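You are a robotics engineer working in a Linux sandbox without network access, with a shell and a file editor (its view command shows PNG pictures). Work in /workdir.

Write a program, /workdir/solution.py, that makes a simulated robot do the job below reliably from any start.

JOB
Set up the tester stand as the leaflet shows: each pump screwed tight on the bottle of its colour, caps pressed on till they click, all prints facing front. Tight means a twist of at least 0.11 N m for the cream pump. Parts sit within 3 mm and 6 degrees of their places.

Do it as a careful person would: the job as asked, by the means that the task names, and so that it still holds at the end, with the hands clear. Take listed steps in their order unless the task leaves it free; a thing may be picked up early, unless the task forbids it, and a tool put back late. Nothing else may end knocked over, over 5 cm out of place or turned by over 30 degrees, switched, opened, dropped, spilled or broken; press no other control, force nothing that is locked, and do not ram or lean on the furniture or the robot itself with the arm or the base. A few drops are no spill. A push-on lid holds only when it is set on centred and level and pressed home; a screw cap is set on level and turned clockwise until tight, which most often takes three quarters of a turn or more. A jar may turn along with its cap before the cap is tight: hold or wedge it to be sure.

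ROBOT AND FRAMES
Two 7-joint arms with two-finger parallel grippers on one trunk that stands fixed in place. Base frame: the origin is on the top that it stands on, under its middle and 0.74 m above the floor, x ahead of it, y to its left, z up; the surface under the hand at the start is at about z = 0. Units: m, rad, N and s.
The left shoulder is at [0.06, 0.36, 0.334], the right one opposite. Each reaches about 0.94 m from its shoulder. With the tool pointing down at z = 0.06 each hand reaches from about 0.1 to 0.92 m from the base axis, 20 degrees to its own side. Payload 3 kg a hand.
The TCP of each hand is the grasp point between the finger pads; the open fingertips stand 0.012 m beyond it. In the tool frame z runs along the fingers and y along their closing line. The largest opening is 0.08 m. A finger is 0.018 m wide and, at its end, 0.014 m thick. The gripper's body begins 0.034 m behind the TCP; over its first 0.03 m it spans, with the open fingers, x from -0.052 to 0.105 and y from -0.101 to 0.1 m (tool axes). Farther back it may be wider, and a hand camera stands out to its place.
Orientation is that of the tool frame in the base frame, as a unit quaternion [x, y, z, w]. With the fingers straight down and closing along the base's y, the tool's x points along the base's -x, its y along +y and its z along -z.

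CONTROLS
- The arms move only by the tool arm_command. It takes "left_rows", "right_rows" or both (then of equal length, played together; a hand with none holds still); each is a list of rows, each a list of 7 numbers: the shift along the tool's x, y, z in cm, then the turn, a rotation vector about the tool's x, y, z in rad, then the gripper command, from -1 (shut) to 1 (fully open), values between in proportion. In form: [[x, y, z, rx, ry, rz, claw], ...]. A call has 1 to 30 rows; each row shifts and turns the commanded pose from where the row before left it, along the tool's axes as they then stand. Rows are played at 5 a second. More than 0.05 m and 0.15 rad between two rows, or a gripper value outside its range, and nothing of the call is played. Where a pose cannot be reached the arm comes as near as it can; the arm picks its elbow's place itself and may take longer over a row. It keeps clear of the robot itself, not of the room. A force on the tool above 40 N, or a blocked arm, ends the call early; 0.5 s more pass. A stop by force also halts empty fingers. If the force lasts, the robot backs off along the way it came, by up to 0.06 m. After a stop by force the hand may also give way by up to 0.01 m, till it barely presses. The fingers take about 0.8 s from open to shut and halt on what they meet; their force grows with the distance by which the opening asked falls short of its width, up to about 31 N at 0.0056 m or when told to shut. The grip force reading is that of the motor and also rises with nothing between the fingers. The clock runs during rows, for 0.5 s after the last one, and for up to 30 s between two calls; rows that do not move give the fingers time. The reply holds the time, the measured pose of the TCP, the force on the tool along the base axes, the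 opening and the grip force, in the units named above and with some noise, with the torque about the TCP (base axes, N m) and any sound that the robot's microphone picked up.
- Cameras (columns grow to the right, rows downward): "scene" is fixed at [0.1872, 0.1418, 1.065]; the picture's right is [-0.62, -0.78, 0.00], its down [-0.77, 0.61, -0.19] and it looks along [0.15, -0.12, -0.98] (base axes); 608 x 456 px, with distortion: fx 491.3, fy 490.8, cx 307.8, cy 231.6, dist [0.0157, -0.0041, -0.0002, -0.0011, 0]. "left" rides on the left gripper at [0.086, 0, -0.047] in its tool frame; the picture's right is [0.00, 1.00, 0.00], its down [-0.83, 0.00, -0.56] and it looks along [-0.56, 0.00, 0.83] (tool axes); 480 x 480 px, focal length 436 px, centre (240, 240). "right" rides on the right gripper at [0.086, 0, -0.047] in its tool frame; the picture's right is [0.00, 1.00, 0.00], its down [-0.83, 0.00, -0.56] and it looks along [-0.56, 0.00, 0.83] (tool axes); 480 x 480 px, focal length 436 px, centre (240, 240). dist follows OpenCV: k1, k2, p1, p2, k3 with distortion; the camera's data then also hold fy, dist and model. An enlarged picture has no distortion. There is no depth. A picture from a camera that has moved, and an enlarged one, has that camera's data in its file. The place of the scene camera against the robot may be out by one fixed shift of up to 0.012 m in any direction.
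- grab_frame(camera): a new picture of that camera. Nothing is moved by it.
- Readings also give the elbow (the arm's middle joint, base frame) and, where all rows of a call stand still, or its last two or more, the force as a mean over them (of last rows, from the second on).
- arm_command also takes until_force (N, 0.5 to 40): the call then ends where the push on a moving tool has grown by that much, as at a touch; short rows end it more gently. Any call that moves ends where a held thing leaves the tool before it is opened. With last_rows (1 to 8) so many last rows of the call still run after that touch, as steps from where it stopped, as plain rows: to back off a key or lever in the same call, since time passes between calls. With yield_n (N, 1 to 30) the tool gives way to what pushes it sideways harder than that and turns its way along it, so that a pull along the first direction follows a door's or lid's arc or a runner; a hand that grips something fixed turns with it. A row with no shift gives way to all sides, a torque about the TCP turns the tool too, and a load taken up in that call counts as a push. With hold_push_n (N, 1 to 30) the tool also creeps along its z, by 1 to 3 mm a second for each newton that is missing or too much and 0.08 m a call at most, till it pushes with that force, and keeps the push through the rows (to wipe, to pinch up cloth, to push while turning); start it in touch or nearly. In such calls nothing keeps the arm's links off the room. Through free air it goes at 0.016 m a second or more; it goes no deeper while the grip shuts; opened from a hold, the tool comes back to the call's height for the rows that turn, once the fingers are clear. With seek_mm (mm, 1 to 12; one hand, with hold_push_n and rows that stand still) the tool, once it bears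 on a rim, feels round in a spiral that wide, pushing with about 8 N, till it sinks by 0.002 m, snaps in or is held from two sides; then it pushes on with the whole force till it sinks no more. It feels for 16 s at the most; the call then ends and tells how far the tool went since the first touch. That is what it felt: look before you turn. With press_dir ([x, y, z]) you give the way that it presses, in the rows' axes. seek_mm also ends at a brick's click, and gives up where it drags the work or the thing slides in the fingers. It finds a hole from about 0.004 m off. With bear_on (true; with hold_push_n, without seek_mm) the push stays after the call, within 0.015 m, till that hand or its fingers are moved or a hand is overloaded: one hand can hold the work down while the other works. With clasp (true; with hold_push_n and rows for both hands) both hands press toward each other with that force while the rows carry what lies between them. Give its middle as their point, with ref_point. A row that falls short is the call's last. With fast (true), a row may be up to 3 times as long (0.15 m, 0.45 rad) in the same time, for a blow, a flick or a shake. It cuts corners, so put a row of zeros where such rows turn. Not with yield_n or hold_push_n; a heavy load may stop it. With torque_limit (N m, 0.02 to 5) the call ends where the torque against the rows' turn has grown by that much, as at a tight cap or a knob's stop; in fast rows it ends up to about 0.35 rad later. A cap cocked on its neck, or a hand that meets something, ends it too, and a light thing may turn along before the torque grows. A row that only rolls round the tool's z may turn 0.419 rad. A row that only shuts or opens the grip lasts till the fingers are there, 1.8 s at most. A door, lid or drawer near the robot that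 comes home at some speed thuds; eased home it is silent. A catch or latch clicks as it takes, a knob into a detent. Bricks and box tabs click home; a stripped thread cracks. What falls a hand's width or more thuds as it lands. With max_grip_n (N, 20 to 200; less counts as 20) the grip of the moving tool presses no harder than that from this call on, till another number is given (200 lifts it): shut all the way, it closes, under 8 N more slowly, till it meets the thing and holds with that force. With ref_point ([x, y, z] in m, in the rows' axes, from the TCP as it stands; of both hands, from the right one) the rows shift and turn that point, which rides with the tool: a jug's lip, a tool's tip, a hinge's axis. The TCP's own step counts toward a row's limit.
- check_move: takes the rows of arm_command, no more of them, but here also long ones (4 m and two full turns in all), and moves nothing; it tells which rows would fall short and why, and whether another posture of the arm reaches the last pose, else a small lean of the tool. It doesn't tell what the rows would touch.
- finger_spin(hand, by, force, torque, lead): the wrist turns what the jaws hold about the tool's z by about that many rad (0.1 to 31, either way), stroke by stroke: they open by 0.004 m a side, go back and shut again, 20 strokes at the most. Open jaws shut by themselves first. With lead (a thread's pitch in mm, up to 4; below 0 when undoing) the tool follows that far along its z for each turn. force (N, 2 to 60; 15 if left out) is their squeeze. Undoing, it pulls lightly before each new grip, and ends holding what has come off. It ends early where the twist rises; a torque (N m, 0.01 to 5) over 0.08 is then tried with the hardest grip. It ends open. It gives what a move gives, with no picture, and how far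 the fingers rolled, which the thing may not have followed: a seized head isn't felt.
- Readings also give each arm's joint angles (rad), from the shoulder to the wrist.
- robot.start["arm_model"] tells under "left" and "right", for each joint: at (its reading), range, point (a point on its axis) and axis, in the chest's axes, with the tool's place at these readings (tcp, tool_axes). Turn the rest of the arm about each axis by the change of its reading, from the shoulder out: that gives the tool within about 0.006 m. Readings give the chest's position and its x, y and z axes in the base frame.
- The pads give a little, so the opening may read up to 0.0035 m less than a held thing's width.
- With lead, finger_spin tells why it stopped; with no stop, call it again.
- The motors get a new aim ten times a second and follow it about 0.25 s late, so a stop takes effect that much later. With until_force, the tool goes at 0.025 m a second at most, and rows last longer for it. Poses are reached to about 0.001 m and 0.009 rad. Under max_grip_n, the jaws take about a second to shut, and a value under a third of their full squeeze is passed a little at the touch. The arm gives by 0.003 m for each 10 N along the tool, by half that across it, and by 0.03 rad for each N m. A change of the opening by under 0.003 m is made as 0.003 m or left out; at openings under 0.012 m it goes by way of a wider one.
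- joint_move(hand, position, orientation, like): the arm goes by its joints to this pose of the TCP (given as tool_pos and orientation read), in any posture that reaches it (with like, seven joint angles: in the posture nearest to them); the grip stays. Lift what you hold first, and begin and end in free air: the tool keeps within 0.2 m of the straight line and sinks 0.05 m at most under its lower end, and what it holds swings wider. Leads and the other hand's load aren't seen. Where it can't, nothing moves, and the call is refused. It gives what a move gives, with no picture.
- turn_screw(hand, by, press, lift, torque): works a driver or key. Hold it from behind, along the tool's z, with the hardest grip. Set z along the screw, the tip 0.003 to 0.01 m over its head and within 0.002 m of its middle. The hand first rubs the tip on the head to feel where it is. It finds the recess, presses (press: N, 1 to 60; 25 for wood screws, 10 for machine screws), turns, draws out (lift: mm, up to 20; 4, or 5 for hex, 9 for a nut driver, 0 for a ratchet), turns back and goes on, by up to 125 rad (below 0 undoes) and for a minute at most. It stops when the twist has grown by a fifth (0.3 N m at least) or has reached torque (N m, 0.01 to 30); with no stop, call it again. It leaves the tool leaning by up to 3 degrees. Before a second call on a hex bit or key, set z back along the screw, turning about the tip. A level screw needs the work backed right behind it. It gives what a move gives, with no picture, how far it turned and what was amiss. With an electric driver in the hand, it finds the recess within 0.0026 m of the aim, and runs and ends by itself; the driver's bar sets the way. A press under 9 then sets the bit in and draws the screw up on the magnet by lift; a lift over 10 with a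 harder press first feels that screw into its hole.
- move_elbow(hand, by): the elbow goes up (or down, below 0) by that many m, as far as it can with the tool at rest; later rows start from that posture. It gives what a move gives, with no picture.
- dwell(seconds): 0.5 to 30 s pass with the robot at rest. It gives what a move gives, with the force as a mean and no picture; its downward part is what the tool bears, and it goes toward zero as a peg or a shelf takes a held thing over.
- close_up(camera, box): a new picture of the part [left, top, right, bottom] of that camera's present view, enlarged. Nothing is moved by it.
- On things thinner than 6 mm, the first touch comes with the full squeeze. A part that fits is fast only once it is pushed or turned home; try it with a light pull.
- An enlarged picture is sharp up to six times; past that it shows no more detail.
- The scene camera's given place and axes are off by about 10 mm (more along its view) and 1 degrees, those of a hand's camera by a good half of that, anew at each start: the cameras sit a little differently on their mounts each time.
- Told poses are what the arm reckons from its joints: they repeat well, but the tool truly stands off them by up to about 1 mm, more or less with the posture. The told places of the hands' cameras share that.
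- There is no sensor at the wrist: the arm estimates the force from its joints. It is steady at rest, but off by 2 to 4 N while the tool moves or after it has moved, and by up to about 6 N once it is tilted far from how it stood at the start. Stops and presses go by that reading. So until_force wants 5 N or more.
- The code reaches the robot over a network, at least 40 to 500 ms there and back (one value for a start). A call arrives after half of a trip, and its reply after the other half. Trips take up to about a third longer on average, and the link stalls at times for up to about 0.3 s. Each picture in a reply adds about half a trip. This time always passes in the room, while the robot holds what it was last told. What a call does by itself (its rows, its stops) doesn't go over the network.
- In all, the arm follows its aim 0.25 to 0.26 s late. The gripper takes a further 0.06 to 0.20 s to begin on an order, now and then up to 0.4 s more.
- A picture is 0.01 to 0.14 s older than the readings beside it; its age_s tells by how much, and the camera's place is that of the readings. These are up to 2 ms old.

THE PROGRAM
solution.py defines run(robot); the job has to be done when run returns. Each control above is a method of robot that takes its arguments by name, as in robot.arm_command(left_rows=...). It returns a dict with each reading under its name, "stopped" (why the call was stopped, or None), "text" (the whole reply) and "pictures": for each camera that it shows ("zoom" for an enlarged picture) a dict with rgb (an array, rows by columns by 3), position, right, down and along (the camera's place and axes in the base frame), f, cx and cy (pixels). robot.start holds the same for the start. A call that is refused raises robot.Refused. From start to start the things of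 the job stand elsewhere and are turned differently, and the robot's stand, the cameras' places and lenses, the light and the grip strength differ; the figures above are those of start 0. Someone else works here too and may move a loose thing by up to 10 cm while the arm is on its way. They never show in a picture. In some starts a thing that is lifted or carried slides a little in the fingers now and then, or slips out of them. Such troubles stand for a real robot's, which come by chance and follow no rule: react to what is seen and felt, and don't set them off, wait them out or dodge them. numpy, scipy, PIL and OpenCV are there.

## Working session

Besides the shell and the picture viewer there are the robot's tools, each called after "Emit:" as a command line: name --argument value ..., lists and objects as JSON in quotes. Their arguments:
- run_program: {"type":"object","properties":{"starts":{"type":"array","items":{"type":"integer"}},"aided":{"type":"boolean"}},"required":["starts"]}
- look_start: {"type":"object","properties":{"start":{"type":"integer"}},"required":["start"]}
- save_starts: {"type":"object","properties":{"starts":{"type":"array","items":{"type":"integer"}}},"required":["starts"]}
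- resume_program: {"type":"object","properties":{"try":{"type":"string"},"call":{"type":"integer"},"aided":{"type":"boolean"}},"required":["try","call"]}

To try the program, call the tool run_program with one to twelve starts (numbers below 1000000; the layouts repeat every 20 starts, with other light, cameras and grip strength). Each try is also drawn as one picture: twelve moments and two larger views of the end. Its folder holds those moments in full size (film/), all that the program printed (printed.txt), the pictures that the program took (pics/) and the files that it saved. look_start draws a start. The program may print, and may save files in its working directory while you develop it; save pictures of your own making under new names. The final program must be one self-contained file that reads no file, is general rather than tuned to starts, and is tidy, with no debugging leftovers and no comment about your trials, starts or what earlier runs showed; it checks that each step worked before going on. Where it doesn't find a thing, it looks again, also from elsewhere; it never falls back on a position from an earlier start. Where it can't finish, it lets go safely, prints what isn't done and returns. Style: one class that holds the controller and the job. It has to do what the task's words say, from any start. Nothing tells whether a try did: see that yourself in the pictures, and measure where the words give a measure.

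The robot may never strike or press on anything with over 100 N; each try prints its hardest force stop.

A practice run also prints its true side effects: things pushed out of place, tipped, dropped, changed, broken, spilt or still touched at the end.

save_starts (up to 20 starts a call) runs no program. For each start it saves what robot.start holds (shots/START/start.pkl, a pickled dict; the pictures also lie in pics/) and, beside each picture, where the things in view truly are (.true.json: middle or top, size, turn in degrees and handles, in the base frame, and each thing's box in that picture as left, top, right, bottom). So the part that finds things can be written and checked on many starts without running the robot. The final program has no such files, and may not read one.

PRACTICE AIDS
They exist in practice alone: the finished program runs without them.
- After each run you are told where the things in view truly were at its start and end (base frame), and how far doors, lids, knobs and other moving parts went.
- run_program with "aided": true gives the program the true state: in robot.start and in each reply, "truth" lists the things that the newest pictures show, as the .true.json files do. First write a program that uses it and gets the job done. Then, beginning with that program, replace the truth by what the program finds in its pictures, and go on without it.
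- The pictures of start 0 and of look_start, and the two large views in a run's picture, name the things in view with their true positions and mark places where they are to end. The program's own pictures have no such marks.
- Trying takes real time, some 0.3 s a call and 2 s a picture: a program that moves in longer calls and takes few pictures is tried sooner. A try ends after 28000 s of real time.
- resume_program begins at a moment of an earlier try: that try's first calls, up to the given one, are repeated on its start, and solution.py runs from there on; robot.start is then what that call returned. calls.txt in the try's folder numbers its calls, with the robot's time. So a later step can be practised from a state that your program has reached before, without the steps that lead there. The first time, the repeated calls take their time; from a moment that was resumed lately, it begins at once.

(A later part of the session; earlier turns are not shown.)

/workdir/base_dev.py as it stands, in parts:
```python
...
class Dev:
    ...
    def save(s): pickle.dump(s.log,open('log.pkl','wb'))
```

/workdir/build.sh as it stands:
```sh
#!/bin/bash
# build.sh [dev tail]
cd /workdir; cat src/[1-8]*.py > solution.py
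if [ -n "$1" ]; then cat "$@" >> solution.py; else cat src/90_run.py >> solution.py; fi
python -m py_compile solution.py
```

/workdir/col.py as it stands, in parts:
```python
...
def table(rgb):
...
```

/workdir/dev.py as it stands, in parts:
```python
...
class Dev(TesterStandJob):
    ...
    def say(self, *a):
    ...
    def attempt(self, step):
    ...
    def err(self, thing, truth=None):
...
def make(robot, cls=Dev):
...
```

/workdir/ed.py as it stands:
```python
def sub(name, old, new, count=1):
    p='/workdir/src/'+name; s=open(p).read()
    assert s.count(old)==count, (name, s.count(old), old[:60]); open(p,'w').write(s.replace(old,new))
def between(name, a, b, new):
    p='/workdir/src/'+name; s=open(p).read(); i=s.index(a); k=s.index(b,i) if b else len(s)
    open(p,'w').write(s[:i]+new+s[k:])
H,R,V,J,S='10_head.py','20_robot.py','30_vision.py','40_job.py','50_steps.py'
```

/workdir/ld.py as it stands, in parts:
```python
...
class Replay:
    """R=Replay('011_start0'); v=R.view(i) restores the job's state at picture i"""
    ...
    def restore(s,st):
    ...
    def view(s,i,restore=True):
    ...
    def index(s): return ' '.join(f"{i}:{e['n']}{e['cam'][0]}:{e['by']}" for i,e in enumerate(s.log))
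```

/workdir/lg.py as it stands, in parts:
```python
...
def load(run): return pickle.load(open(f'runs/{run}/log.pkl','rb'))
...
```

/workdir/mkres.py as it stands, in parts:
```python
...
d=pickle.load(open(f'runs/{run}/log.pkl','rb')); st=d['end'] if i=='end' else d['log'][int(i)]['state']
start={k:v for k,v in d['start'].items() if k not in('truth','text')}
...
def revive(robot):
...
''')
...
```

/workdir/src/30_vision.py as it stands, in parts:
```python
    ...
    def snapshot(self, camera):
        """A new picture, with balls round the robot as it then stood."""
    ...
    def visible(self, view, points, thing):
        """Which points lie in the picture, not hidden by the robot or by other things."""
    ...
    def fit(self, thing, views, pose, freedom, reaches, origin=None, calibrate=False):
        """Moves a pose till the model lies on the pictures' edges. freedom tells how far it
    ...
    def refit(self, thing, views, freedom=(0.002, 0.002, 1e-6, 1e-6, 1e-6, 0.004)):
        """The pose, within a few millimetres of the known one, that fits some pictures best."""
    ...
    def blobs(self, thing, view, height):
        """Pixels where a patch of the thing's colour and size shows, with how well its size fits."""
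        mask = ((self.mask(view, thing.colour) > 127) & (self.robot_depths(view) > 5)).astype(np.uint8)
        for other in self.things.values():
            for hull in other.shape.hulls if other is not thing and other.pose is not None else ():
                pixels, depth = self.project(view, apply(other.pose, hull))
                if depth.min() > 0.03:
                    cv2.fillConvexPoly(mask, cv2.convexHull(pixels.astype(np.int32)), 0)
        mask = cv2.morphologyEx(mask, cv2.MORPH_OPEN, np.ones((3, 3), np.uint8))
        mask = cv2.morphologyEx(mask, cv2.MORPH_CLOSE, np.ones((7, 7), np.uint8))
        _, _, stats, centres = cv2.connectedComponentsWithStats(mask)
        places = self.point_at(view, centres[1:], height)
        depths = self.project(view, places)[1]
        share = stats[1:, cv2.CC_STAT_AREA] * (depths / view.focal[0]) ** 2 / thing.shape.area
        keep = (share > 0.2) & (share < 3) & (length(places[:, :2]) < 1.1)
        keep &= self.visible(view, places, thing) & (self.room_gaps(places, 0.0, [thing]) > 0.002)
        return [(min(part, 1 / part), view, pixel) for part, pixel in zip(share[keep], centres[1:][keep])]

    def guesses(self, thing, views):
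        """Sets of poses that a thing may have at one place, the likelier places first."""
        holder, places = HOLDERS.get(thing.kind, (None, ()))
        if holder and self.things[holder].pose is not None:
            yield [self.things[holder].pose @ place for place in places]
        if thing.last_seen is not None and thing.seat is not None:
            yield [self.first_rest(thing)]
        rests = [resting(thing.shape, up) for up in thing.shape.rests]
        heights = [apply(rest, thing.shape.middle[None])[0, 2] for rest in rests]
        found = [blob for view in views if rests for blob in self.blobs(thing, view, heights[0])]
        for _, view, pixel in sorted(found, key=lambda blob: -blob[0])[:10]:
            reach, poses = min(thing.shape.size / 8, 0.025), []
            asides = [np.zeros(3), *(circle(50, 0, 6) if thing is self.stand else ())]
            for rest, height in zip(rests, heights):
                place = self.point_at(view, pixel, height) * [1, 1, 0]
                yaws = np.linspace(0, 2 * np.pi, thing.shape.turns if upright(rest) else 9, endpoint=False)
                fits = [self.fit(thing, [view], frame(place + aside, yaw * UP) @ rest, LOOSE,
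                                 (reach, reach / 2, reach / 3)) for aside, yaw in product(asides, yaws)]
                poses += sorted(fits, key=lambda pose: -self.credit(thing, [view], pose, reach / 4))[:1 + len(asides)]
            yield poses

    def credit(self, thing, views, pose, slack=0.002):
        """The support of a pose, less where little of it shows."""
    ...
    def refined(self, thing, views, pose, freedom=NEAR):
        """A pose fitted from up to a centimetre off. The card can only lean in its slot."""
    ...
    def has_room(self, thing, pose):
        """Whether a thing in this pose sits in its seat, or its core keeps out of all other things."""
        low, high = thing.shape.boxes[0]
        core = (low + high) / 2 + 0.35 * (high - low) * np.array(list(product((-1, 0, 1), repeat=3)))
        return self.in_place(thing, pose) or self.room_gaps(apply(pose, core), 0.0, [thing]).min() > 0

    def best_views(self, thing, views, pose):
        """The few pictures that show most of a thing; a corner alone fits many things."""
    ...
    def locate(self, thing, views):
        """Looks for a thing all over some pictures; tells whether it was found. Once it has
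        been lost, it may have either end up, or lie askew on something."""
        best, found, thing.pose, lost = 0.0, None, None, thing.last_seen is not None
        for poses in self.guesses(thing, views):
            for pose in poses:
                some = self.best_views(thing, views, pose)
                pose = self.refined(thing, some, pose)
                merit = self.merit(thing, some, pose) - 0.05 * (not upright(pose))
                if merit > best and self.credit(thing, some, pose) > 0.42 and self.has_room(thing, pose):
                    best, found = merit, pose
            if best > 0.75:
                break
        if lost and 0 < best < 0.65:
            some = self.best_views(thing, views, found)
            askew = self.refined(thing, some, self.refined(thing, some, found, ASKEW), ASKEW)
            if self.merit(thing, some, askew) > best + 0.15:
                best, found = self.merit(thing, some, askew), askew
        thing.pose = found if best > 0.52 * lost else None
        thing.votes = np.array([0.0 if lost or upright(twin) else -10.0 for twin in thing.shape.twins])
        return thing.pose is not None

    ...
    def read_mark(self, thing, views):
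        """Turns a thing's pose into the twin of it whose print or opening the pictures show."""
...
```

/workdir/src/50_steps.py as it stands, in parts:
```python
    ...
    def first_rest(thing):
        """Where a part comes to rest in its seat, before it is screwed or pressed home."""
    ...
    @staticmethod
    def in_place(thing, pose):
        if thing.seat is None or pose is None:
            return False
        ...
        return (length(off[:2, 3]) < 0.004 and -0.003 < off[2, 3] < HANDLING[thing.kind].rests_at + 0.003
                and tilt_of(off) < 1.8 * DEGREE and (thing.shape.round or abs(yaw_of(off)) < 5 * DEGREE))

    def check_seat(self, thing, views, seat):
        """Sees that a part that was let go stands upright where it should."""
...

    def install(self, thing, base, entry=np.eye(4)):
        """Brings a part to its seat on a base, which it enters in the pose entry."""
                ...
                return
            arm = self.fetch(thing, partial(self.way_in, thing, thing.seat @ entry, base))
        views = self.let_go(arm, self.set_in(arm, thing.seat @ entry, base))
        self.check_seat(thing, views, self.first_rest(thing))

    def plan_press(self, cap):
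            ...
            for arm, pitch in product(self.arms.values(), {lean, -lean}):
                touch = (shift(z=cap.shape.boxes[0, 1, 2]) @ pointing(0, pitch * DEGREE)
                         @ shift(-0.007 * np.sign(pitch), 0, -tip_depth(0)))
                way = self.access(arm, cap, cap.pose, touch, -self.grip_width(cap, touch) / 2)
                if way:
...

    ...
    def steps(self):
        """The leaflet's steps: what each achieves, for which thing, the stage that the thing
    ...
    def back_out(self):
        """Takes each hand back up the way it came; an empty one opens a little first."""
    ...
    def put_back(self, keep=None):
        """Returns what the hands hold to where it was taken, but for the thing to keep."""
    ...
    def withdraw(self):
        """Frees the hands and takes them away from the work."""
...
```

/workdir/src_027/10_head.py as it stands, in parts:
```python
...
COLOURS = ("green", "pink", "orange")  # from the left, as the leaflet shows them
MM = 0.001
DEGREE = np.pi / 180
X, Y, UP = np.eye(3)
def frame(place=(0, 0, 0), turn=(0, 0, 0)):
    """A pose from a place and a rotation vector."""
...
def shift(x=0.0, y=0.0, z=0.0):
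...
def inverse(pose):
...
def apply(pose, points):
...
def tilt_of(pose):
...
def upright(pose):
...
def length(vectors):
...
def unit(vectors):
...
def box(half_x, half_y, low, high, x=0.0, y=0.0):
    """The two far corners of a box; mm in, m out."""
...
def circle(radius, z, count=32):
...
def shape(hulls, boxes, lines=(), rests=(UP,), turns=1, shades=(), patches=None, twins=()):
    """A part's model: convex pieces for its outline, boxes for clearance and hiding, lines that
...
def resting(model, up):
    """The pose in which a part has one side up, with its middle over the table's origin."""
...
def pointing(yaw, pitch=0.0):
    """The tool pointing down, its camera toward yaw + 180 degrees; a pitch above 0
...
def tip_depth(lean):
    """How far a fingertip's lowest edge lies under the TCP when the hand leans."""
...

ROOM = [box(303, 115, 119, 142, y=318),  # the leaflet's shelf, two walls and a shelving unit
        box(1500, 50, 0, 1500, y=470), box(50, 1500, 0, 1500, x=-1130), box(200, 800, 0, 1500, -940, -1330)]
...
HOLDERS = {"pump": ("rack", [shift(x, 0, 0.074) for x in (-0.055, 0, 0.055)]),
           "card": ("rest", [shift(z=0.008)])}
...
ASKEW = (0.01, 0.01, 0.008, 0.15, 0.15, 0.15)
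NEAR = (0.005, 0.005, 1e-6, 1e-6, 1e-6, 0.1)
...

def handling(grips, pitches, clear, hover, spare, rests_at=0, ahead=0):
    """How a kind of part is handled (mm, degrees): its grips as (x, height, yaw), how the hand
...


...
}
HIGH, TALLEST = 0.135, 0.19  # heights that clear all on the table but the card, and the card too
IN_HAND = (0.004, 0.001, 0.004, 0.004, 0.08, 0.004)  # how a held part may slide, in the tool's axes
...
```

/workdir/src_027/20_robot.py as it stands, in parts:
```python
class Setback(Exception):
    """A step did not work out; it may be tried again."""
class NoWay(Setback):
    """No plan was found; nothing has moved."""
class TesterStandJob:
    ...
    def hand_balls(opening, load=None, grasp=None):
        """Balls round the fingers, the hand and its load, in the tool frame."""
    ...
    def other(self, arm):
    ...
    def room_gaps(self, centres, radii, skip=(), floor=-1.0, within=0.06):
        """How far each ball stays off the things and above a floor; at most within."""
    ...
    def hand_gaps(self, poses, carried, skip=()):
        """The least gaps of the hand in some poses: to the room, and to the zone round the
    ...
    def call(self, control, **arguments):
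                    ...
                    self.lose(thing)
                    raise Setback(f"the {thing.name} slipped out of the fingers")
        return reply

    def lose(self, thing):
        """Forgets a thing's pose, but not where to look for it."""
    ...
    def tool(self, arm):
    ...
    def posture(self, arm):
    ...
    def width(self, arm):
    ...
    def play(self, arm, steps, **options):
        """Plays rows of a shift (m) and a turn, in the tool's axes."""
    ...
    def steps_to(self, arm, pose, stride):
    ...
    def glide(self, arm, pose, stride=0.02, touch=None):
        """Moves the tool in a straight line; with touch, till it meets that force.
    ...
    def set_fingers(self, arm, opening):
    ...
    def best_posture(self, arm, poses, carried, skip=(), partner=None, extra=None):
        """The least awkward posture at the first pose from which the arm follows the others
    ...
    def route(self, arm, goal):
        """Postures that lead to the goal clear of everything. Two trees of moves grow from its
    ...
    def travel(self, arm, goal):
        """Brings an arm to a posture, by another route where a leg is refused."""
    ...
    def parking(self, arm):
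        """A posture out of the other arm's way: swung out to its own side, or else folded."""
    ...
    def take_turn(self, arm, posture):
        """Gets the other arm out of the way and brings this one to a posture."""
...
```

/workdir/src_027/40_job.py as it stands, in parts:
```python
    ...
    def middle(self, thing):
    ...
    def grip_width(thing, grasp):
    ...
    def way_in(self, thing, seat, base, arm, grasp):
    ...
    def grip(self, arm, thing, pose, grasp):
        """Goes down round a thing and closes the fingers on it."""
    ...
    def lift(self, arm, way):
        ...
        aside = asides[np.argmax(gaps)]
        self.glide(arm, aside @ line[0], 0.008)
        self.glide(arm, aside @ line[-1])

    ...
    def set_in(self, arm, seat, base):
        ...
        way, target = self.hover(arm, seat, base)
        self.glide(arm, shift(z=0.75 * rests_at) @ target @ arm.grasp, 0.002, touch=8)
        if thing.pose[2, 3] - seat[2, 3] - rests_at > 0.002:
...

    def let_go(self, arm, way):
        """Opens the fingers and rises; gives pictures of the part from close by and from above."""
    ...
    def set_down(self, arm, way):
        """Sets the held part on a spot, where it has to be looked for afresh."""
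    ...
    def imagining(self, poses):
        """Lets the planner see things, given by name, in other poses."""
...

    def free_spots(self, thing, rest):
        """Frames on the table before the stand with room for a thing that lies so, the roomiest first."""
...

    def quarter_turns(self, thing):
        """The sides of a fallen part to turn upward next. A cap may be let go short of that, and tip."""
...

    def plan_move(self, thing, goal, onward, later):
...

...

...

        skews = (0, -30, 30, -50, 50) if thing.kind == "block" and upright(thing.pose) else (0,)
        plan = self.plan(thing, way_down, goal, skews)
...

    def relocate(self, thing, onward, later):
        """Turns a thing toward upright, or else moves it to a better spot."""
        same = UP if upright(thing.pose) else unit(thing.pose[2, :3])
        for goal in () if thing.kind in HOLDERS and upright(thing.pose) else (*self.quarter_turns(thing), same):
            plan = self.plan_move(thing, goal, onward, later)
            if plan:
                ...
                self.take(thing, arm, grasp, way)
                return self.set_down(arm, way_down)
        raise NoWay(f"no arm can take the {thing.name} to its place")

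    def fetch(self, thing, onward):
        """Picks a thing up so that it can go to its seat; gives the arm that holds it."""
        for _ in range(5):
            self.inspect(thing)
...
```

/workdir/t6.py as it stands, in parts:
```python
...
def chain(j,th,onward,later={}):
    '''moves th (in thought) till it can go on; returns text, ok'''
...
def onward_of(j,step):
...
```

```bash
cd /workdir; python - <<'E'
from ed import *
# --- head
between(H,'def handling(','HIGH, TALLEST','''def handling(grips, pitches, clear, hover, spare, rests_at=0, aim=0, ahead=0):
    """How a kind of part is handled (mm, degrees): its grips as (x, height, yaw), how the hand
    may lean, how far it must be lifted, the height over its seat at which it is last measured,
    how far each finger opens there, how far over its seat it first comes to rest, how far down
    it is felt for that, and how far beyond the TCP leaning fingers cross its axis."""
    return Record(grips=grips, pitches=pitches, clear=clear * MM, hover=hover * MM, spare=spare * MM,
                  rests_at=rests_at * MM, aim=aim * MM, ahead=ahead * MM)


HANDLING = {
    "bottle": handling([(0, 72, yaw) for yaw in (0, 90, 180, 270)], (0, 15, 30, 45, 60), 55, 30, 5),
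    "pump": handling([(0, 14.5, 0)], (0, 15, 20, 25, 35, 45), 90, 80, 7, rests_at=8, aim=6, ahead=9),
    "cap": handling([(0, 20, 0)], (0, 15, 22, 30, 45, 53), 50, 30, 17, rests_at=1.8, aim=1.4),
    "block": handling([(x, 26, yaw) for x in (-42.5, 42.5, 0) for yaw in (0, 180)], (0, 15, 30, 45), 75, 14, 3),
    "card": handling([(x, 170, yaw) for x in (0, -30, 30, -55, 55, -80, 80) for yaw in (0, 180)],
                     (0, 15), 55, 30, 1.7, aim=-8),
}
''')
sub(H,'''ROOM = [box(303''','''def touching(yaw, pitch):
    """The tool pose that puts the lowest edge of the shut fingers on the origin."""
    return pointing(yaw, pitch) @ shift(-0.007 * np.sign(pitch), 0, -tip_depth(0))


ROOM = [box(303''')
# --- robot
sub(R,'''                    raise Setback(f"the {thing.name} slipped out of the fingers")
        return reply''','''                    raise Setback(f"the {thing.name} slipped out of the fingers")
        if "passed its limit" in (reply.get("stopped") or ""):
            raise Setback("a hand met something hard")
        return reply''')
# --- vision
between(V,'    def guesses(','        for _, view, pixel in sorted(found','''    def guesses(self, thing, views, level):
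        """Sets of poses that a thing may have at one place, the likelier places first. It lies
        at this level over the table."""
        holder, places = HOLDERS.get(thing.kind, (None, ()))
        if holder and self.things[holder].pose is not None and not level:
            yield [self.things[holder].pose @ place for place in places]
        if thing.last_seen is not None and thing.seat is not None and not level:
            yield [self.first_rest(thing)]
        rests = [shift(z=level) @ resting(thing.shape, up) for up in thing.shape.rests]
        heights = [apply(rest, thing.shape.middle[None])[0, 2] for rest in rests]
        found = [blob for view in views if rests for blob in self.blobs(thing, view, heights[0])]
''')
between(V,'        best, found, thing.pose, lost = 0.0','        thing.pose = found if best','''        best, found, thing.pose, lost = 0.0, None, None, thing.last_seen is not None
        for level, freedoms in ((0, [NEAR]), (0.008, [ASKEW] * 2), (0.025, [ASKEW] * 2)):
            for poses in self.guesses(thing, views, level):
                for pose in poses:
                    some = self.best_views(thing, views, pose)
                    for freedom in freedoms:
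                        pose = self.refined(thing, some, pose, freedom)
                    merit = self.merit(thing, some, pose) - 0.05 * (not upright(pose)) - 0.1 * (level > 0)
                    if merit > best and self.credit(thing, some, pose) > 0.42 and self.has_room(thing, pose):
                        best, found = merit, pose
                if best > 0.75:
                    break
            if best > 0.65 or not lost:
                break
''')
sub(V,'''        return self.in_place(thing, pose) or self.room_gaps(apply(pose, core), 0.0, [thing]).min() > 0''',
'''        return self.in_place(thing, pose) or self.room_gaps(apply(pose, core), 0.0, [thing], floor=0).min() > 0''')
sub(V,'''        keep &= self.visible(view, places, thing) & (self.room_gaps(places, 0.0, [thing]) > 0.002)''',
'''        keep &= self.visible(view, places, thing) & (self.room_gaps(places, 0.0, [thing]) > 0.002)''')
# --- job
sub(J,'shift(z=0.75 * rests_at) @ target','shift(z=HANDLING[thing.kind].aim) @ target')
sub(J,'''        self.glide(arm, aside @ line[0], 0.008)
''','''        if self.glide(arm, aside @ line[0], 0.005, touch=15):
            thing, arm.load = arm.load, None
            self.lose(thing)
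            raise Setback(f"the {thing.name} is stuck")
''')
between(J,'    def free_spots(','    def quarter_turns(','''    def free_room(self, thing, poses):
        """How far a thing in each of these poses is from other things, the robot's bases and
        the ends of the table."""
        room = self.room_gaps(apply(poses, thing.shape.corners), 0.0, [thing], within=0.1).min(1)
        places = apply(poses, thing.shape.middle[None])[:, 0] * [1, 1, 0]
        for base, radius in ((0, 0.14), *((arm.base, 0.17) for arm in self.arms.values())):
            room = np.minimum(room, (length(places - base) - radius) * 0.7)
        x, y, _ = apply(inverse(self.stand.pose), places).T
        return np.minimum.reduce([room, 0.66 - abs(x), y + 0.38, 0.22 - y])

    def free_spots(self, thing, rest):
        """Frames on the table before the stand with room for a thing that lies so, the roomiest first."""
        yaws = (0,) if thing.shape.round and abs(rest[2, 2]) > 0.98 else range(0, 360, 45)
        spots = self.stand.pose @ np.array([frame((x, y, 0), yaw * DEGREE * UP) for x, y, yaw in product(
            np.arange(-0.55, 0.56, 0.05), np.arange(-0.33, 0.13, 0.05), yaws)])
        room = self.free_room(thing, spots @ rest)
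        order = np.argsort(0.03 * length(spots[:, :3, 3] - self.stand.pose[:3, 3]) - room)
        return spots[order[room[order] > 0.012]]

''')
sub(J,'''    def relocate(self, thing, onward, later):
        """Turns a thing toward upright, or else moves it to a better spot."""
        same = UP if upright(thing.pose) else unit(thing.pose[2, :3])
        for goal in () if thing.kind in HOLDERS and upright(thing.pose) else (*self.quarter_turns(thing), same):
''','''    def drag_ways(self, thing):
        """Level shifts that take a thing past all others to more room, the best first."""
        low, high = thing.shape.boxes[0]
        body = apply(thing.pose, (low + high) / 2 + 0.42 * (high - low) * np.array(
            list(product(np.linspace(-1, 1, 5), repeat=3))))
        body = body[self.room_gaps(body, 0.0, [thing]) > 0]
        ways = np.concatenate([circle(far, 0, 24) for far in (40, 80, 130, 190, 260)])
        gains = self.free_room(thing, np.array([shift(*way) for way in ways]) @ thing.pose)
        gains -= self.free_room(thing, thing.pose[None])
        return [ways[index] for index in np.argsort(0.15 * length(ways) - gains) if gains[index] > 0.005
                and self.room_gaps(body + np.linspace(0, ways[index], 60)[:, None], 0.0, [thing]).min() > 0]

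    def plan_drag(self, thing):
        """The arm, its posture and the tool's poses to drag a thing by its top: over it, on it,
        at the way's end and over that. None if there is no such way."""
        low, high = thing.shape.boxes[0]
        half, hand, starts = (high - low) / 2, self.hand_balls(0.0), []
        along = np.where(half == half.max(), half - 0.014, 0)
        for part, yaw, pitch in product((0, 1, -1), range(0, 360, 15), range(-60, 61, 15)):
            top = apply(thing.pose, (low + half + part * along)[None])[0]
            top[2] += (half / (abs(thing.pose[2, :3]) + 1e-9)).min()
            touch = shift(*top) @ touching(yaw * DEGREE, pitch * DEGREE)
            for rise in (UP, touch[:3, 2] / touch[2, 2]):
                over = shift(*rise * max(HIGH - top[2], 0.04)) @ touch
                gap = min(self.hand_gaps(np.linspace(over, touch, 9), hand, [thing]))
                if gap > 0.002:
                    starts.append((abs(pitch) / 15 + abs(part) + 300 * max(0.012 - gap, 0), over, touch))
                    break
        for way in self.drag_ways(thing)[:30]:
            plans = []
            for cost, over, touch in sorted(starts, key=lambda start: start[0]):
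                poses = [over, touch, shift(*way) @ touch, shift(*way + (over - touch)[2, 3] * UP) @ touch]
                if len(plans) < 6 and min(self.hand_gaps(np.linspace(poses[1:3], poses[2:], 12).reshape(-1, 4, 4),
                                                         hand, [thing])) > 0.002:
                    line = np.linspace(poses[:-1], poses[1:], 3, endpoint=False, axis=1).reshape(-1, 4, 4)
                    for arm in self.arms.values():
                        found = self.best_posture(arm, line, hand, [thing], self.parking(self.other(arm)))
                        plans += [(found[0] + cost, arm, found[1], poses)] if found else []
            if plans:
                return min(plans, key=lambda plan: plan[0])[1:]
        return None

    def drag(self, thing, arm, posture, poses):
        """Presses lightly on a thing with shut fingers and draws it along."""
        over, touch, end, away = poses
        self.take_turn(arm, posture)
        self.set_fingers(arm, 0.0)
        self.glide(arm, shift(*unit((over - touch)[:3, 3]) * 0.02) @ touch)
        self.glide(arm, shift(z=0.008) @ touch, 0.005, touch=6)
        if self.glide(arm, shift(z=-0.008) @ touch, 0.002, touch=6):
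            arm.above, thing.pose = None, end @ inverse(touch) @ thing.pose
            end[2, 3] = self.tool(arm)[2, 3]
            self.play(arm, self.steps_to(arm, end, 0.006), hold_push_n=6, press_dir=(-touch[2, :3]).tolist())
            self.rise(arm, away[2, 3] - self.tool(arm)[2, 3])
        else:
            self.glide(arm, over)
        self.lose(thing)

    def relocate(self, thing, onward, later):
        """Turns a thing toward upright, or else carries or drags it to a better spot."""
        if thing.kind in HOLDERS and upright(thing.pose):
            raise NoWay(f"no arm can take the {thing.name} to its place")
        same = UP if upright(thing.pose) else unit(thing.pose[2, :3])
        for goal in (*self.quarter_turns(thing), same):
''')
sub(J,'''                return self.set_down(arm, way_down)
        raise NoWay(f"no arm can take the {thing.name} to its place")
''','''                return self.set_down(arm, way_down)
        plan = self.plan_drag(thing)
        if not plan:
            raise NoWay(f"no arm can move the {thing.name}")
        return self.drag(thing, *plan)
''')
sub(J,'''if thing.kind == "block" and upright(thing.pose) else (0,)''','''if thing.kind == "block" and goal @ thing.pose[2, :3] > 0.8 else (0,)''')
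# --- steps
sub(S,'''                touch = (shift(z=cap.shape.boxes[0, 1, 2]) @ pointing(0, pitch * DEGREE)
                         @ shift(-0.007 * np.sign(pitch), 0, -tip_depth(0)))
''','''                touch = shift(z=cap.shape.boxes[0, 1, 2]) @ touching(0, pitch * DEGREE)
''')
sub(S,'def in_place(thing, pose):','def in_place(thing, pose, tilt=1.8):')
sub(S,'tilt_of(off) < 1.8 * DEGREE','tilt_of(off) < tilt * DEGREE')
sub(S,'''    def install(self''','''    def straighten(self, card):
        """Rights a card that leans in its slot, by shutting the fingers on its top."""
        with self.imagining({card.name: card.seat}):
            plan = self.plan(card, lambda *_: Record(cost=0))
        if not plan:
            raise NoWay("no hand can right the card")
        arm, grasp, way = plan
        self.take_turn(arm, way.posture)
        self.set_fingers(arm, way.opening)
        seen = self.refit(self.stand, [self.snapshot(arm.hand)]) @ inverse(self.stand.pose)
        arm.origin, way.opening = way, self.grip_width(card, grasp) + 2 * HANDLING["card"].spare
        self.glide(arm, shift(*way.rise * 0.035) @ seen @ card.seat @ grasp)
        self.grip(arm, card, seen @ card.seat, grasp)
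        self.check_seat(card, self.let_go(arm, way), card.seat)

    def install(self''')
sub(S,'''                return
            arm = self.fetch(''','''                return
            if thing.kind == "card" and self.in_place(thing, thing.pose, tilt=5):
                self.straighten(thing)
                return
            arm = self.fetch(''')
E
cat > r_card.py <<'E'
def run(robot):
    j = revive(robot); card = j.things["card"]
    try:
        for k in range(5):
            try: j.straighten(card)
            except Setback as e: print(e); j.back_out()
            print(k, j.active.hand, j.err(card), [(t["centre"], t["tilt"]) for t in j.truth if t["name"] == "poster card"])
            if k % 2:   # tip it the other way
                arm = j.active; T = j.tool(arm); j.set_fingers(arm, 0.02); j.glide(arm, shift(z=-0.123) @ T, 0.01, touch=6); j.glide(arm, shift(*T[:3, 1] * 0.0135 - 0.123 * UP) @ T, 0.002, touch=5); j.rise(arm, 0.123)
                j.snapshot(arm.hand); print("  tipped", [(t["centre"], t["tilt"]) for t in j.truth if t["name"] == "poster card"])
    except Exception:
        traceback.print_exc(file=sys.stdout)
    finally:
        j.save()
E
python mkres.py 027_start2034 103 r_card.py; cat > t63.py <<'E'
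from ld import *
R=Replay('027_start2023'); j=R.j
vs=[R.view(i) for i in (96,97)]; th=j.things['block']; t=time.time(); ok=j.locate(th,vs); print(ok,time.time()-t, ok and (j.err(th),j.merit(th,vs,th.pose),th.pose[2,:3]))
j.read_mark(th,vs); print(th.votes,th.pose[2,:3]); j.floor=0
import t6
st=j.steps()[-2]; p0=th.pose
t=time.time(); print(t6.chain(j,th,t6.onward_of(j,st))[0],time.time()-t); th.pose=p0
t=time.time(); p=j.plan_drag(th); print(p and (p[0].hand,[apply(inverse(j.stand.pose),q[None,:3,3])[0] for q in p[2]],p[2][1][:3,2]),time.time()-t)
R=Replay('027_start2032'); j=R.j; R.view(-1); R.restore(R.d['end']); th=j.things['pink bottle']; j.floor=0
t=time.time(); p=j.plan_drag(th); print(p and (p[0].hand,[q[:3,3] for q in p[2]],p[2][1][:3,2]),time.time()-t)
E
OMP_NUM_THREADS=1 python t63.py
```

```text
True 3.5975265502929688 ('err [ 0.3  1.3 -1.9] yaw -0.5 tilt 6.8/90', np.float64(0.7210978848849102), array([-0.0046,  0.1176,  0.9931]))
[ 0.     -0.7683  0.     -0.7882] [-0.0046  0.1176  0.9931]
[] 24.795788288116455
None 3.124845266342163
('right', [array([0.4464, 0.2601, 0.1484]), array([0.4464, 0.2601, 0.0574]), array([0.3691, 0.2394, 0.0574]), array([0.3691, 0.2394, 0.1484])], array([ 0.25  , -0.067 , -0.9659])) 2.9545340538024902
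```

Emit:
resume_program --try "027_start2034" --call 496 --aided true

```text
start 2034: the program ran to its end; ended at 1029 s after 79 calls; force stops 0; side effects: none; picture: runs/029_start2034/film.png
truly, at the start (base frame, m): hand cream bottle middle [0.362, 0.34, 0.048], turned -80.0 degrees; hand cream bottle middle [0.411, 0.523, 0.048], turned -138.0 degrees; hand cream bottle middle [0.193, 0.108, 0.048], turned -46.0 degrees; poster card middle [0.552, 0.27, 0.098], turned -84.0 degrees; price block middle [0.17, -0.117, 0.013], turned 90.0 degrees; cream pump middle [0.491, -0.315, 0.064], turned -121.0 degrees; dust cap middle [0.384, -0.302, 0.015], turned 72.0 degrees; cream pump middle [0.548, -0.221, 0.064], turned -121.0 degrees; dust cap middle [0.341, -0.191, 0.015], turned -79.0 degrees; cream pump middle [0.52, -0.268, 0.064], turned -121.0 degrees; dust cap middle [0.318, -0.339, 0.015], turned -81.0 degrees; leaflet middle [0.684, 0.0, 0.273], turned -90.0 degrees; pump rack middle [0.52, -0.268, 0.037], turned -121.0 degrees; card rest middle [0.554, 0.27, 0.016], turned -84.0 degrees
truly, at the end (base frame, m): hand cream bottle middle [0.36, 0.085, 0.06], turned -89.0 degrees; hand cream bottle middle [0.36, 0.0, 0.06], turned -89.0 degrees; hand cream bottle middle [0.36, -0.085, 0.06], turned -91.0 degrees; poster card middle [0.42, 0.0, 0.102], turned -90.0 degrees; price block middle [0.306, 0.0, 0.025], turned -90.0 degrees; cream pump middle [0.36, 0.085, 0.084], turned 124.0 degrees; dust cap middle [0.36, -0.085, 0.126], turned 86.0 degrees; cream pump middle [0.36, 0.0, 0.084], turned 99.0 degrees; dust cap middle [0.36, 0.085, 0.126], turned -34.0 degrees; cream pump middle [0.36, -0.085, 0.084],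 turned -160.0 degrees; dust cap middle [0.36, 0.0, 0.126], turned -121.0 degrees; leaflet middle [0.684, 0.0, 0.273], turned -90.0 degrees; pump rack middle [0.519, -0.268, 0.037], turned -120.0 degrees; card rest middle [0.55, 0.27, 0.016], turned -84.0 degrees
0 left err [-0.  -1.3  0. ] yaw -0.1 tilt 0.0/0 [([0.42, 0.001, 0.102], 0)]
1 left err [-0.  -1.3  0. ] yaw -0.1 tilt 0.0/0 [([0.42, 0.001, 0.102], 0)]
  tipped [([0.423, 0.001, 0.102], 2)]
the card does not sit in its place
2 left err [ 0.4 -0.5 -0.1] yaw -0.1 tilt 2.6/2 [([0.423, 0.001, 0.102], 2)]
3 left err [-0.  -1.3  0. ] yaw -0.1 tilt 0.0/0 [([0.42, 0.001, 0.102], 0)]
  tipped [([0.423, 0.001, 0.102], 2)]
4 left err [-0.  -0.3  0. ] yaw -0.1 tilt 0.0/0 [([0.42, 0.0, 0.102], 0)]
[79 1029s] real 100s cpu 11s pictures 17
```

```bash
cd /workdir; cat > t63.py <<'E'
from ld import *
R=Replay('027_start2023'); j=R.j
vs=[R.view(i) for i in (96,97)]; th=j.things['block']
for level in (0.008,0.025):
  for poses in j.guesses(th,vs,level):
    for p in poses:
        p0=p
        for k in range(4):
            p=j.refined(th,vs,p,ASKEW)
            if k%2: print(level,k,p0[2,:3].round(1),p[2,:3].round(2),(p@shift(z=.013))[:3,3],round(j.merit(th,vs,p),2),j.has_room(th,p))
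th.pose=frame((.299,.205,.02),(0,0,(-129+90)*DEGREE))@resting(th.shape,-Y)
best=max((j.refined(th,vs,frame((.299,.205,.02),(0,0,a*DEGREE))@resting(th.shape,-Y)) for a in (-129,-39)),key=lambda p:j.merit(th,vs,p)); th.pose=best; print(j.merit(th,vs,best))
j.floor=0
import t6
st=j.steps()[-2]; p0=th.pose
print(len(j.drag_ways(th)), j.free_room(th,th.pose[None]))
t=time.time(); print(t6.chain(j,th,t6.onward_of(j,st))[0],time.time()-t); th.pose=p0
t=time.time(); p=j.plan_drag(th); print(p and (p[0].hand,[apply(inverse(j.stand.pose),q[None,:3,3])[0] for q in p[2]],p[2][1][:3,2]),time.time()-t)
E
OMP_NUM_THREADS=1 python t63.py
```

```text
0.008 1 [-0. -0.  1.] [ 0.01 -0.11  0.99] [0.286  0.1902 0.0278] 0.54 False
0.008 3 [-0. -0.  1.] [ 0.01 -0.11  0.99] [0.2858 0.1899 0.0279] 0.54 False
0.008 1 [0. 0. 1.] [-0.01  0.11  0.99] [0.286  0.1901 0.0278] 0.54 False
0.008 3 [0. 0. 1.] [-0.01  0.12  0.99] [0.2856 0.1896 0.0279] 0.53 False
0.008 1 [ 0.  1. -0.] [-0.   1.   0.1] [0.2986 0.2068 0.0267] 0.71 True
0.008 3 [ 0.  1. -0.] [-0.    0.99 -0.11] [0.3004 0.2045 0.0316] 0.83 True
0.008 1 [-0.  1. -0.] [-0.    1.    0.01] [0.2941 0.1982 0.03  ] 0.67 True
0.008 3 [-0.  1. -0.] [-0.    0.99 -0.13] [0.3005 0.2044 0.0318] 0.83 True
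0.008 1 [ 1. -0.  0.] [ 1.    0.04 -0.  ] [0.2722 0.1668 0.0763] 0.28 True
0.008 3 [ 1. -0.  0.] [ 1.    0.01 -0.02] [0.2705 0.167  0.0762] 0.27 True
0.008 1 [ 1. -0. -0.] [ 1.   -0.03 -0.09] [0.2691 0.1639 0.075 ] 0.31 True
0.008 3 [ 1. -0. -0.] [ 0.99 -0.03 -0.12] [0.2703 0.1629 0.0748] 0.31 True
0.008 1 [-0.  0.  1.] [-0.01  0.12  0.99] [0.2879 0.1925 0.0279] 0.56 True
0.008 3 [-0.  0.  1.] [-0.01  0.12  0.99] [0.2879 0.1924 0.0279] 0.56 True
0.008 1 [ 0. -0.  1.] [ 0.01 -0.12  0.99] [0.2856 0.1896 0.0279] 0.53 False
0.008 3 [ 0. -0.  1.] [ 0.01 -0.12  0.99] [0.2856 0.1897 0.0279] 0.53 False
0.008 1 [0. 1. 0.] [0.   1.   0.09] [0.2942 0.1972 0.0312] 0.66 True
0.008 3 [0. 1. 0.] [0.   0.99 0.14] [0.3005 0.2044 0.0319] 0.83 True
0.008 1 [0. 1. 0.] [ 0.    1.   -0.03] [0.2862 0.1888 0.0297] 0.59 True
0.008 3 [0. 1. 0.] [0. 1. 0.] [0.2941 0.1981 0.0302] 0.67 True
0.008 1 [ 1.  0. -0.] [ 0.85  0.05 -0.53] [0.3148 0.2148 0.0758] 0.41 True
0.008 3 [ 1.  0. -0.] [ 0.71 -0.03 -0.71] [0.3066 0.2109 0.0472] 0.47 False
0.008 1 [ 1. -0.  0.] [ 0.86 -0.08  0.51] [0.3162 0.215  0.0792] 0.42 True
0.008 3 [ 1. -0.  0.] [0.75 0.08 0.66] [0.3116 0.2128 0.0623] 0.48 True
0.025 1 [-0.  0.  1.] [-0.01  0.12  0.99] [0.2879 0.1924 0.0279] 0.56 True
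0.025 3 [-0.  0.  1.] [-0.01  0.12  0.99] [0.2879 0.1925 0.0279] 0.56 True
0.025 1 [ 0. -0.  1.] [ 0.01 -0.12  0.99] [0.2813 0.1845 0.0279] 0.5 True
0.025 3 [ 0. -0.  1.] [ 0.01 -0.12  0.99] [0.2857 0.1898 0.0279] 0.54 False
0.025 1 [-0.  1. -0.] [-0.01  1.    0.03] [0.2949 0.1994 0.0297] 0.68 True
0.025 3 [-0.  1. -0.] [-0.    0.99 -0.14] [0.3005 0.2044 0.0319] 0.83 True
0.025 1 [0. 1. 0.] [0.01 1.   0.05] [0.2931 0.1965 0.0306] 0.65 True
0.025 3 [0. 1. 0.] [0.   0.99 0.12] [0.3004 0.2045 0.0316] 0.83 True
0.025 1 [ 1. -0.  0.] [ 1.    0.03 -0.03] [0.2711 0.1664 0.0765] 0.27 True
0.025 3 [ 1. -0.  0.] [ 1.    0.04 -0.01] [0.2716 0.1666 0.0755] 0.28 True
0.025 1 [ 1.  0. -0.] [ 1.   -0.02  0.03] [0.2706 0.1668 0.0766] 0.27 True
0.025 3 [ 1.  0. -0.] [ 1.   -0.02  0.03] [0.2707 0.1667 0.0768] 0.28 True
0.025 1 [-0.  0.  1.] [-0.    0.12  0.99] [0.2993 0.2063 0.0281] 0.72 True
0.025 3 [-0.  0.  1.] [-0.    0.12  0.99] [0.2993 0.2063 0.0281] 0.72 True
0.025 1 [ 0. -0.  1.] [ 0.01 -0.12  0.99] [0.2865 0.1908 0.0279] 0.55 False
0.025 3 [ 0. -0.  1.] [ 0.01 -0.12  0.99] [0.2858 0.19   0.0278] 0.54 False
0.025 1 [0. 1. 0.] [ 0.01  1.   -0.01] [0.2942 0.1982 0.0301] 0.67 True
0.025 3 [0. 1. 0.] [ 0.   1.  -0.1] [0.2986 0.2068 0.0267] 0.71 True
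0.025 1 [-0.  1. -0.] [-0.01  0.99 -0.15] [0.2909 0.1925 0.032 ] 0.64 True
0.025 3 [-0.  1. -0.] [-0.01  0.99 -0.13] [0.3005 0.2044 0.0318] 0.83 True
0.025 1 [ 1. -0.  0.] [0.75 0.64 0.16] [0.3095 0.212  0.058 ] 0.49 True
0.025 3 [ 1. -0.  0.] [0.59 0.8  0.11] [0.3018 0.2078 0.0337] 0.49 False
0.025 1 [ 1. -0.  0.] [0.76 0.61 0.2 ] [0.3066 0.2096 0.0516] 0.46 False
0.025 3 [ 1. -0.  0.] [-0.    0.99 -0.12] [0.3005 0.2044 0.0317] 0.83 True
0.8172436335523288
16 [0.0068]
[] 9.292276382446289
('right', [array([ 0.0302, -0.0897,  0.147 ]), array([ 0.0302, -0.0897,  0.052 ]), array([ 0.0952, -0.2023,  0.052 ]), array([ 0.0952, -0.2023,  0.147 ])], array([ 0.,  0., -1.])) 3.898141622543335
```

```bash
cd /workdir; python - <<'E'
from ed import *
sub(V,'''        for level, freedoms in ((0, [NEAR]), (0.008, [ASKEW] * 2), (0.025, [ASKEW] * 2)):
''','''        for level in (0, 0.008, 0.025):
''')
sub(V,'''                    for freedom in freedoms:
                        pose = self.refined(thing, some, pose, freedom)
''','''                    for reach in (0.02, 0.015, 0.01, 0.006) if level else ():
                        pose = self.fit(thing, some, pose, ASKEW, (reach, reach))
                    pose = self.refined(thing, some, pose, ASKEW if level else NEAR)
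''')
sub(J,'''        body = body[self.room_gaps(body, 0.0, [thing]) > 0]''','''        body = body[self.room_gaps(body, 0.0, [thing]) > 0] + 0.002 * UP''')
E
cat > t63.py <<'E'
from ld import *
R=Replay('027_start2023'); j=R.j
for idx in ((96,97),(96,97,98),(120,121),(120,121,122)):
    vs=[R.view(i) for i in idx]; th=j.things['block']; t=time.time(); ok=j.locate(th,vs); print(ok,time.time()-t, ok and (j.err(th),j.merit(th,vs,th.pose),th.pose[2,:3]))
j.floor=0
t=time.time(); p=j.plan_drag(th); print(p and (p[0].hand,[apply(inverse(j.stand.pose),q[None,:3,3])[0] for q in p[2]],p[2][1][:3,2]),time.time()-t)
E
OMP_NUM_THREADS=1 python t63.py
cat > r_chaos.py <<'E'
class Chaos(Dev):
    def drop(self, arm, how):
        th = arm.load; arm.load = None; where = self.middle(th); self.dropped.add(th.name)
        self.set_fingers(arm, self.width(arm) + 0.03); self.play(arm, [np.zeros(6)] * 3); self.lose(th)
        self.say("DROP", th.name, how, "from", apply(inverse(self.stand.pose), where[None])[0].round(2))
        raise Setback("dropped")
    def due(self, th):
        return th.name not in self.dropped and th.name in self.fate
    def lift(self, arm, way):
        if self.due(arm.load) and self.fate[arm.load.name] < 0.35:
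            self.glide(arm, shift(*way.rise * self.rng.uniform(0.5, 1) * way.top) @ self.tool(arm), 0.012)
            arm.load.pose = self.tool(arm) @ inverse(arm.grasp); self.drop(arm, "lift")
        super().lift(arm, way)
    def hover(self, arm, seat, base):
        th = arm.load
        if self.due(th):
            way = self.way_in(th, seat, base, arm, arm.grasp)
            if way:
                other = self.other(arm); self.travel(other, self.parking(other))
                path = [self.posture(arm)] + self.route(arm, way.posture); u = self.rng.uniform(0.3, 1) * (len(path) - 1); k = int(u)
                self.travel(arm, path[k] + (path[k + 1] - path[k]) * (u - k)); self.drop(arm, "way")
        return super().hover(arm, seat, base)
    def drag(self, thing, arm, posture, poses):
        self.say("   drag", thing.name, arm.hand, [apply(inverse(self.stand.pose), q[None, :3, 3])[0].round(2).tolist() for q in poses[1:3]]); super().drag(thing, arm, posture, poses)
    def work(self):
        steps = self.steps()
        for _ in range(200):
            undone = [s for s in steps if s.thing.stage < s.stage and s.tries < 5 and not getattr(s.thing, "dead", 0)]
            if not undone: break
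            self.attempt(undone[0])
            s = undone[0]
            if s.thing.stage < s.stage and s.tries >= 5:
                self.say("GAVE UP", s.aim); s.thing.dead = 1
                if s.thing is self.stand: break
                with suppress(Setback): self.put_back()
                c = s.thing.colour
                if s.thing.kind == "bottle": self.things[f"{c} pump"].dead = 1
                if s.thing.kind in ("bottle", "pump"): self.things[f"cap {COLOURS.index(c) + 1}"].dead = 1
        self.withdraw()
        return [s.aim for s in steps if s.thing.stage < s.stage]
def run(robot):
    j = make(robot, Chaos); j.rng = np.random.default_rng(int(abs(robot.start["pictures"]["scene"]["position"][0]) * 1e5)); j.dropped = set()
    j.fate = {n: j.rng.random() for n, t in j.things.items() if t.kind in ("bottle", "cap", "block") or t.kind == "pump" and j.rng.random() < 0.25}
    try:
        j.say("LEFT", j.work())
    except Exception:
        traceback.print_exc(file=sys.stdout)
    finally:
        j.save()
E
./build.sh dev.py r_chaos.py
```

```text
True 2.539823055267334 ('err [ 1.5 -0.6  1.9] yaw -0.5 tilt 98.0/90', np.float64(0.826726198951055), array([-0.0046,  0.9903, -0.1391]))
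True 4.84503960609436 ('err [ 0.6 -0.1  0.1] yaw 179.6 tilt 90.5/90', np.float64(0.8462065902415477), array([ 0.0011,  1.    , -0.0091]))
True 2.390573263168335 ('err [ 0.4 -0.3 -0.4] yaw 179.6 tilt 17.0/90', np.float64(0.8486626430337116), array([ 0.0034, -0.2926,  0.9562]))
True 4.810958623886108 ('err [ 0.2 -0.4 -0.3] yaw 179.6 tilt 89.6/90', np.float64(0.8832598121318829), array([0.0022, 1.    , 0.0068]))
('right', [array([ 0.0306, -0.0901,  0.147 ]), array([ 0.0306, -0.0901,  0.0516]), array([ 0.0956, -0.2027,  0.0516]), array([ 0.0956, -0.2027,  0.147 ])], array([ 0.,  0., -1.])) 3.917058229446411
```

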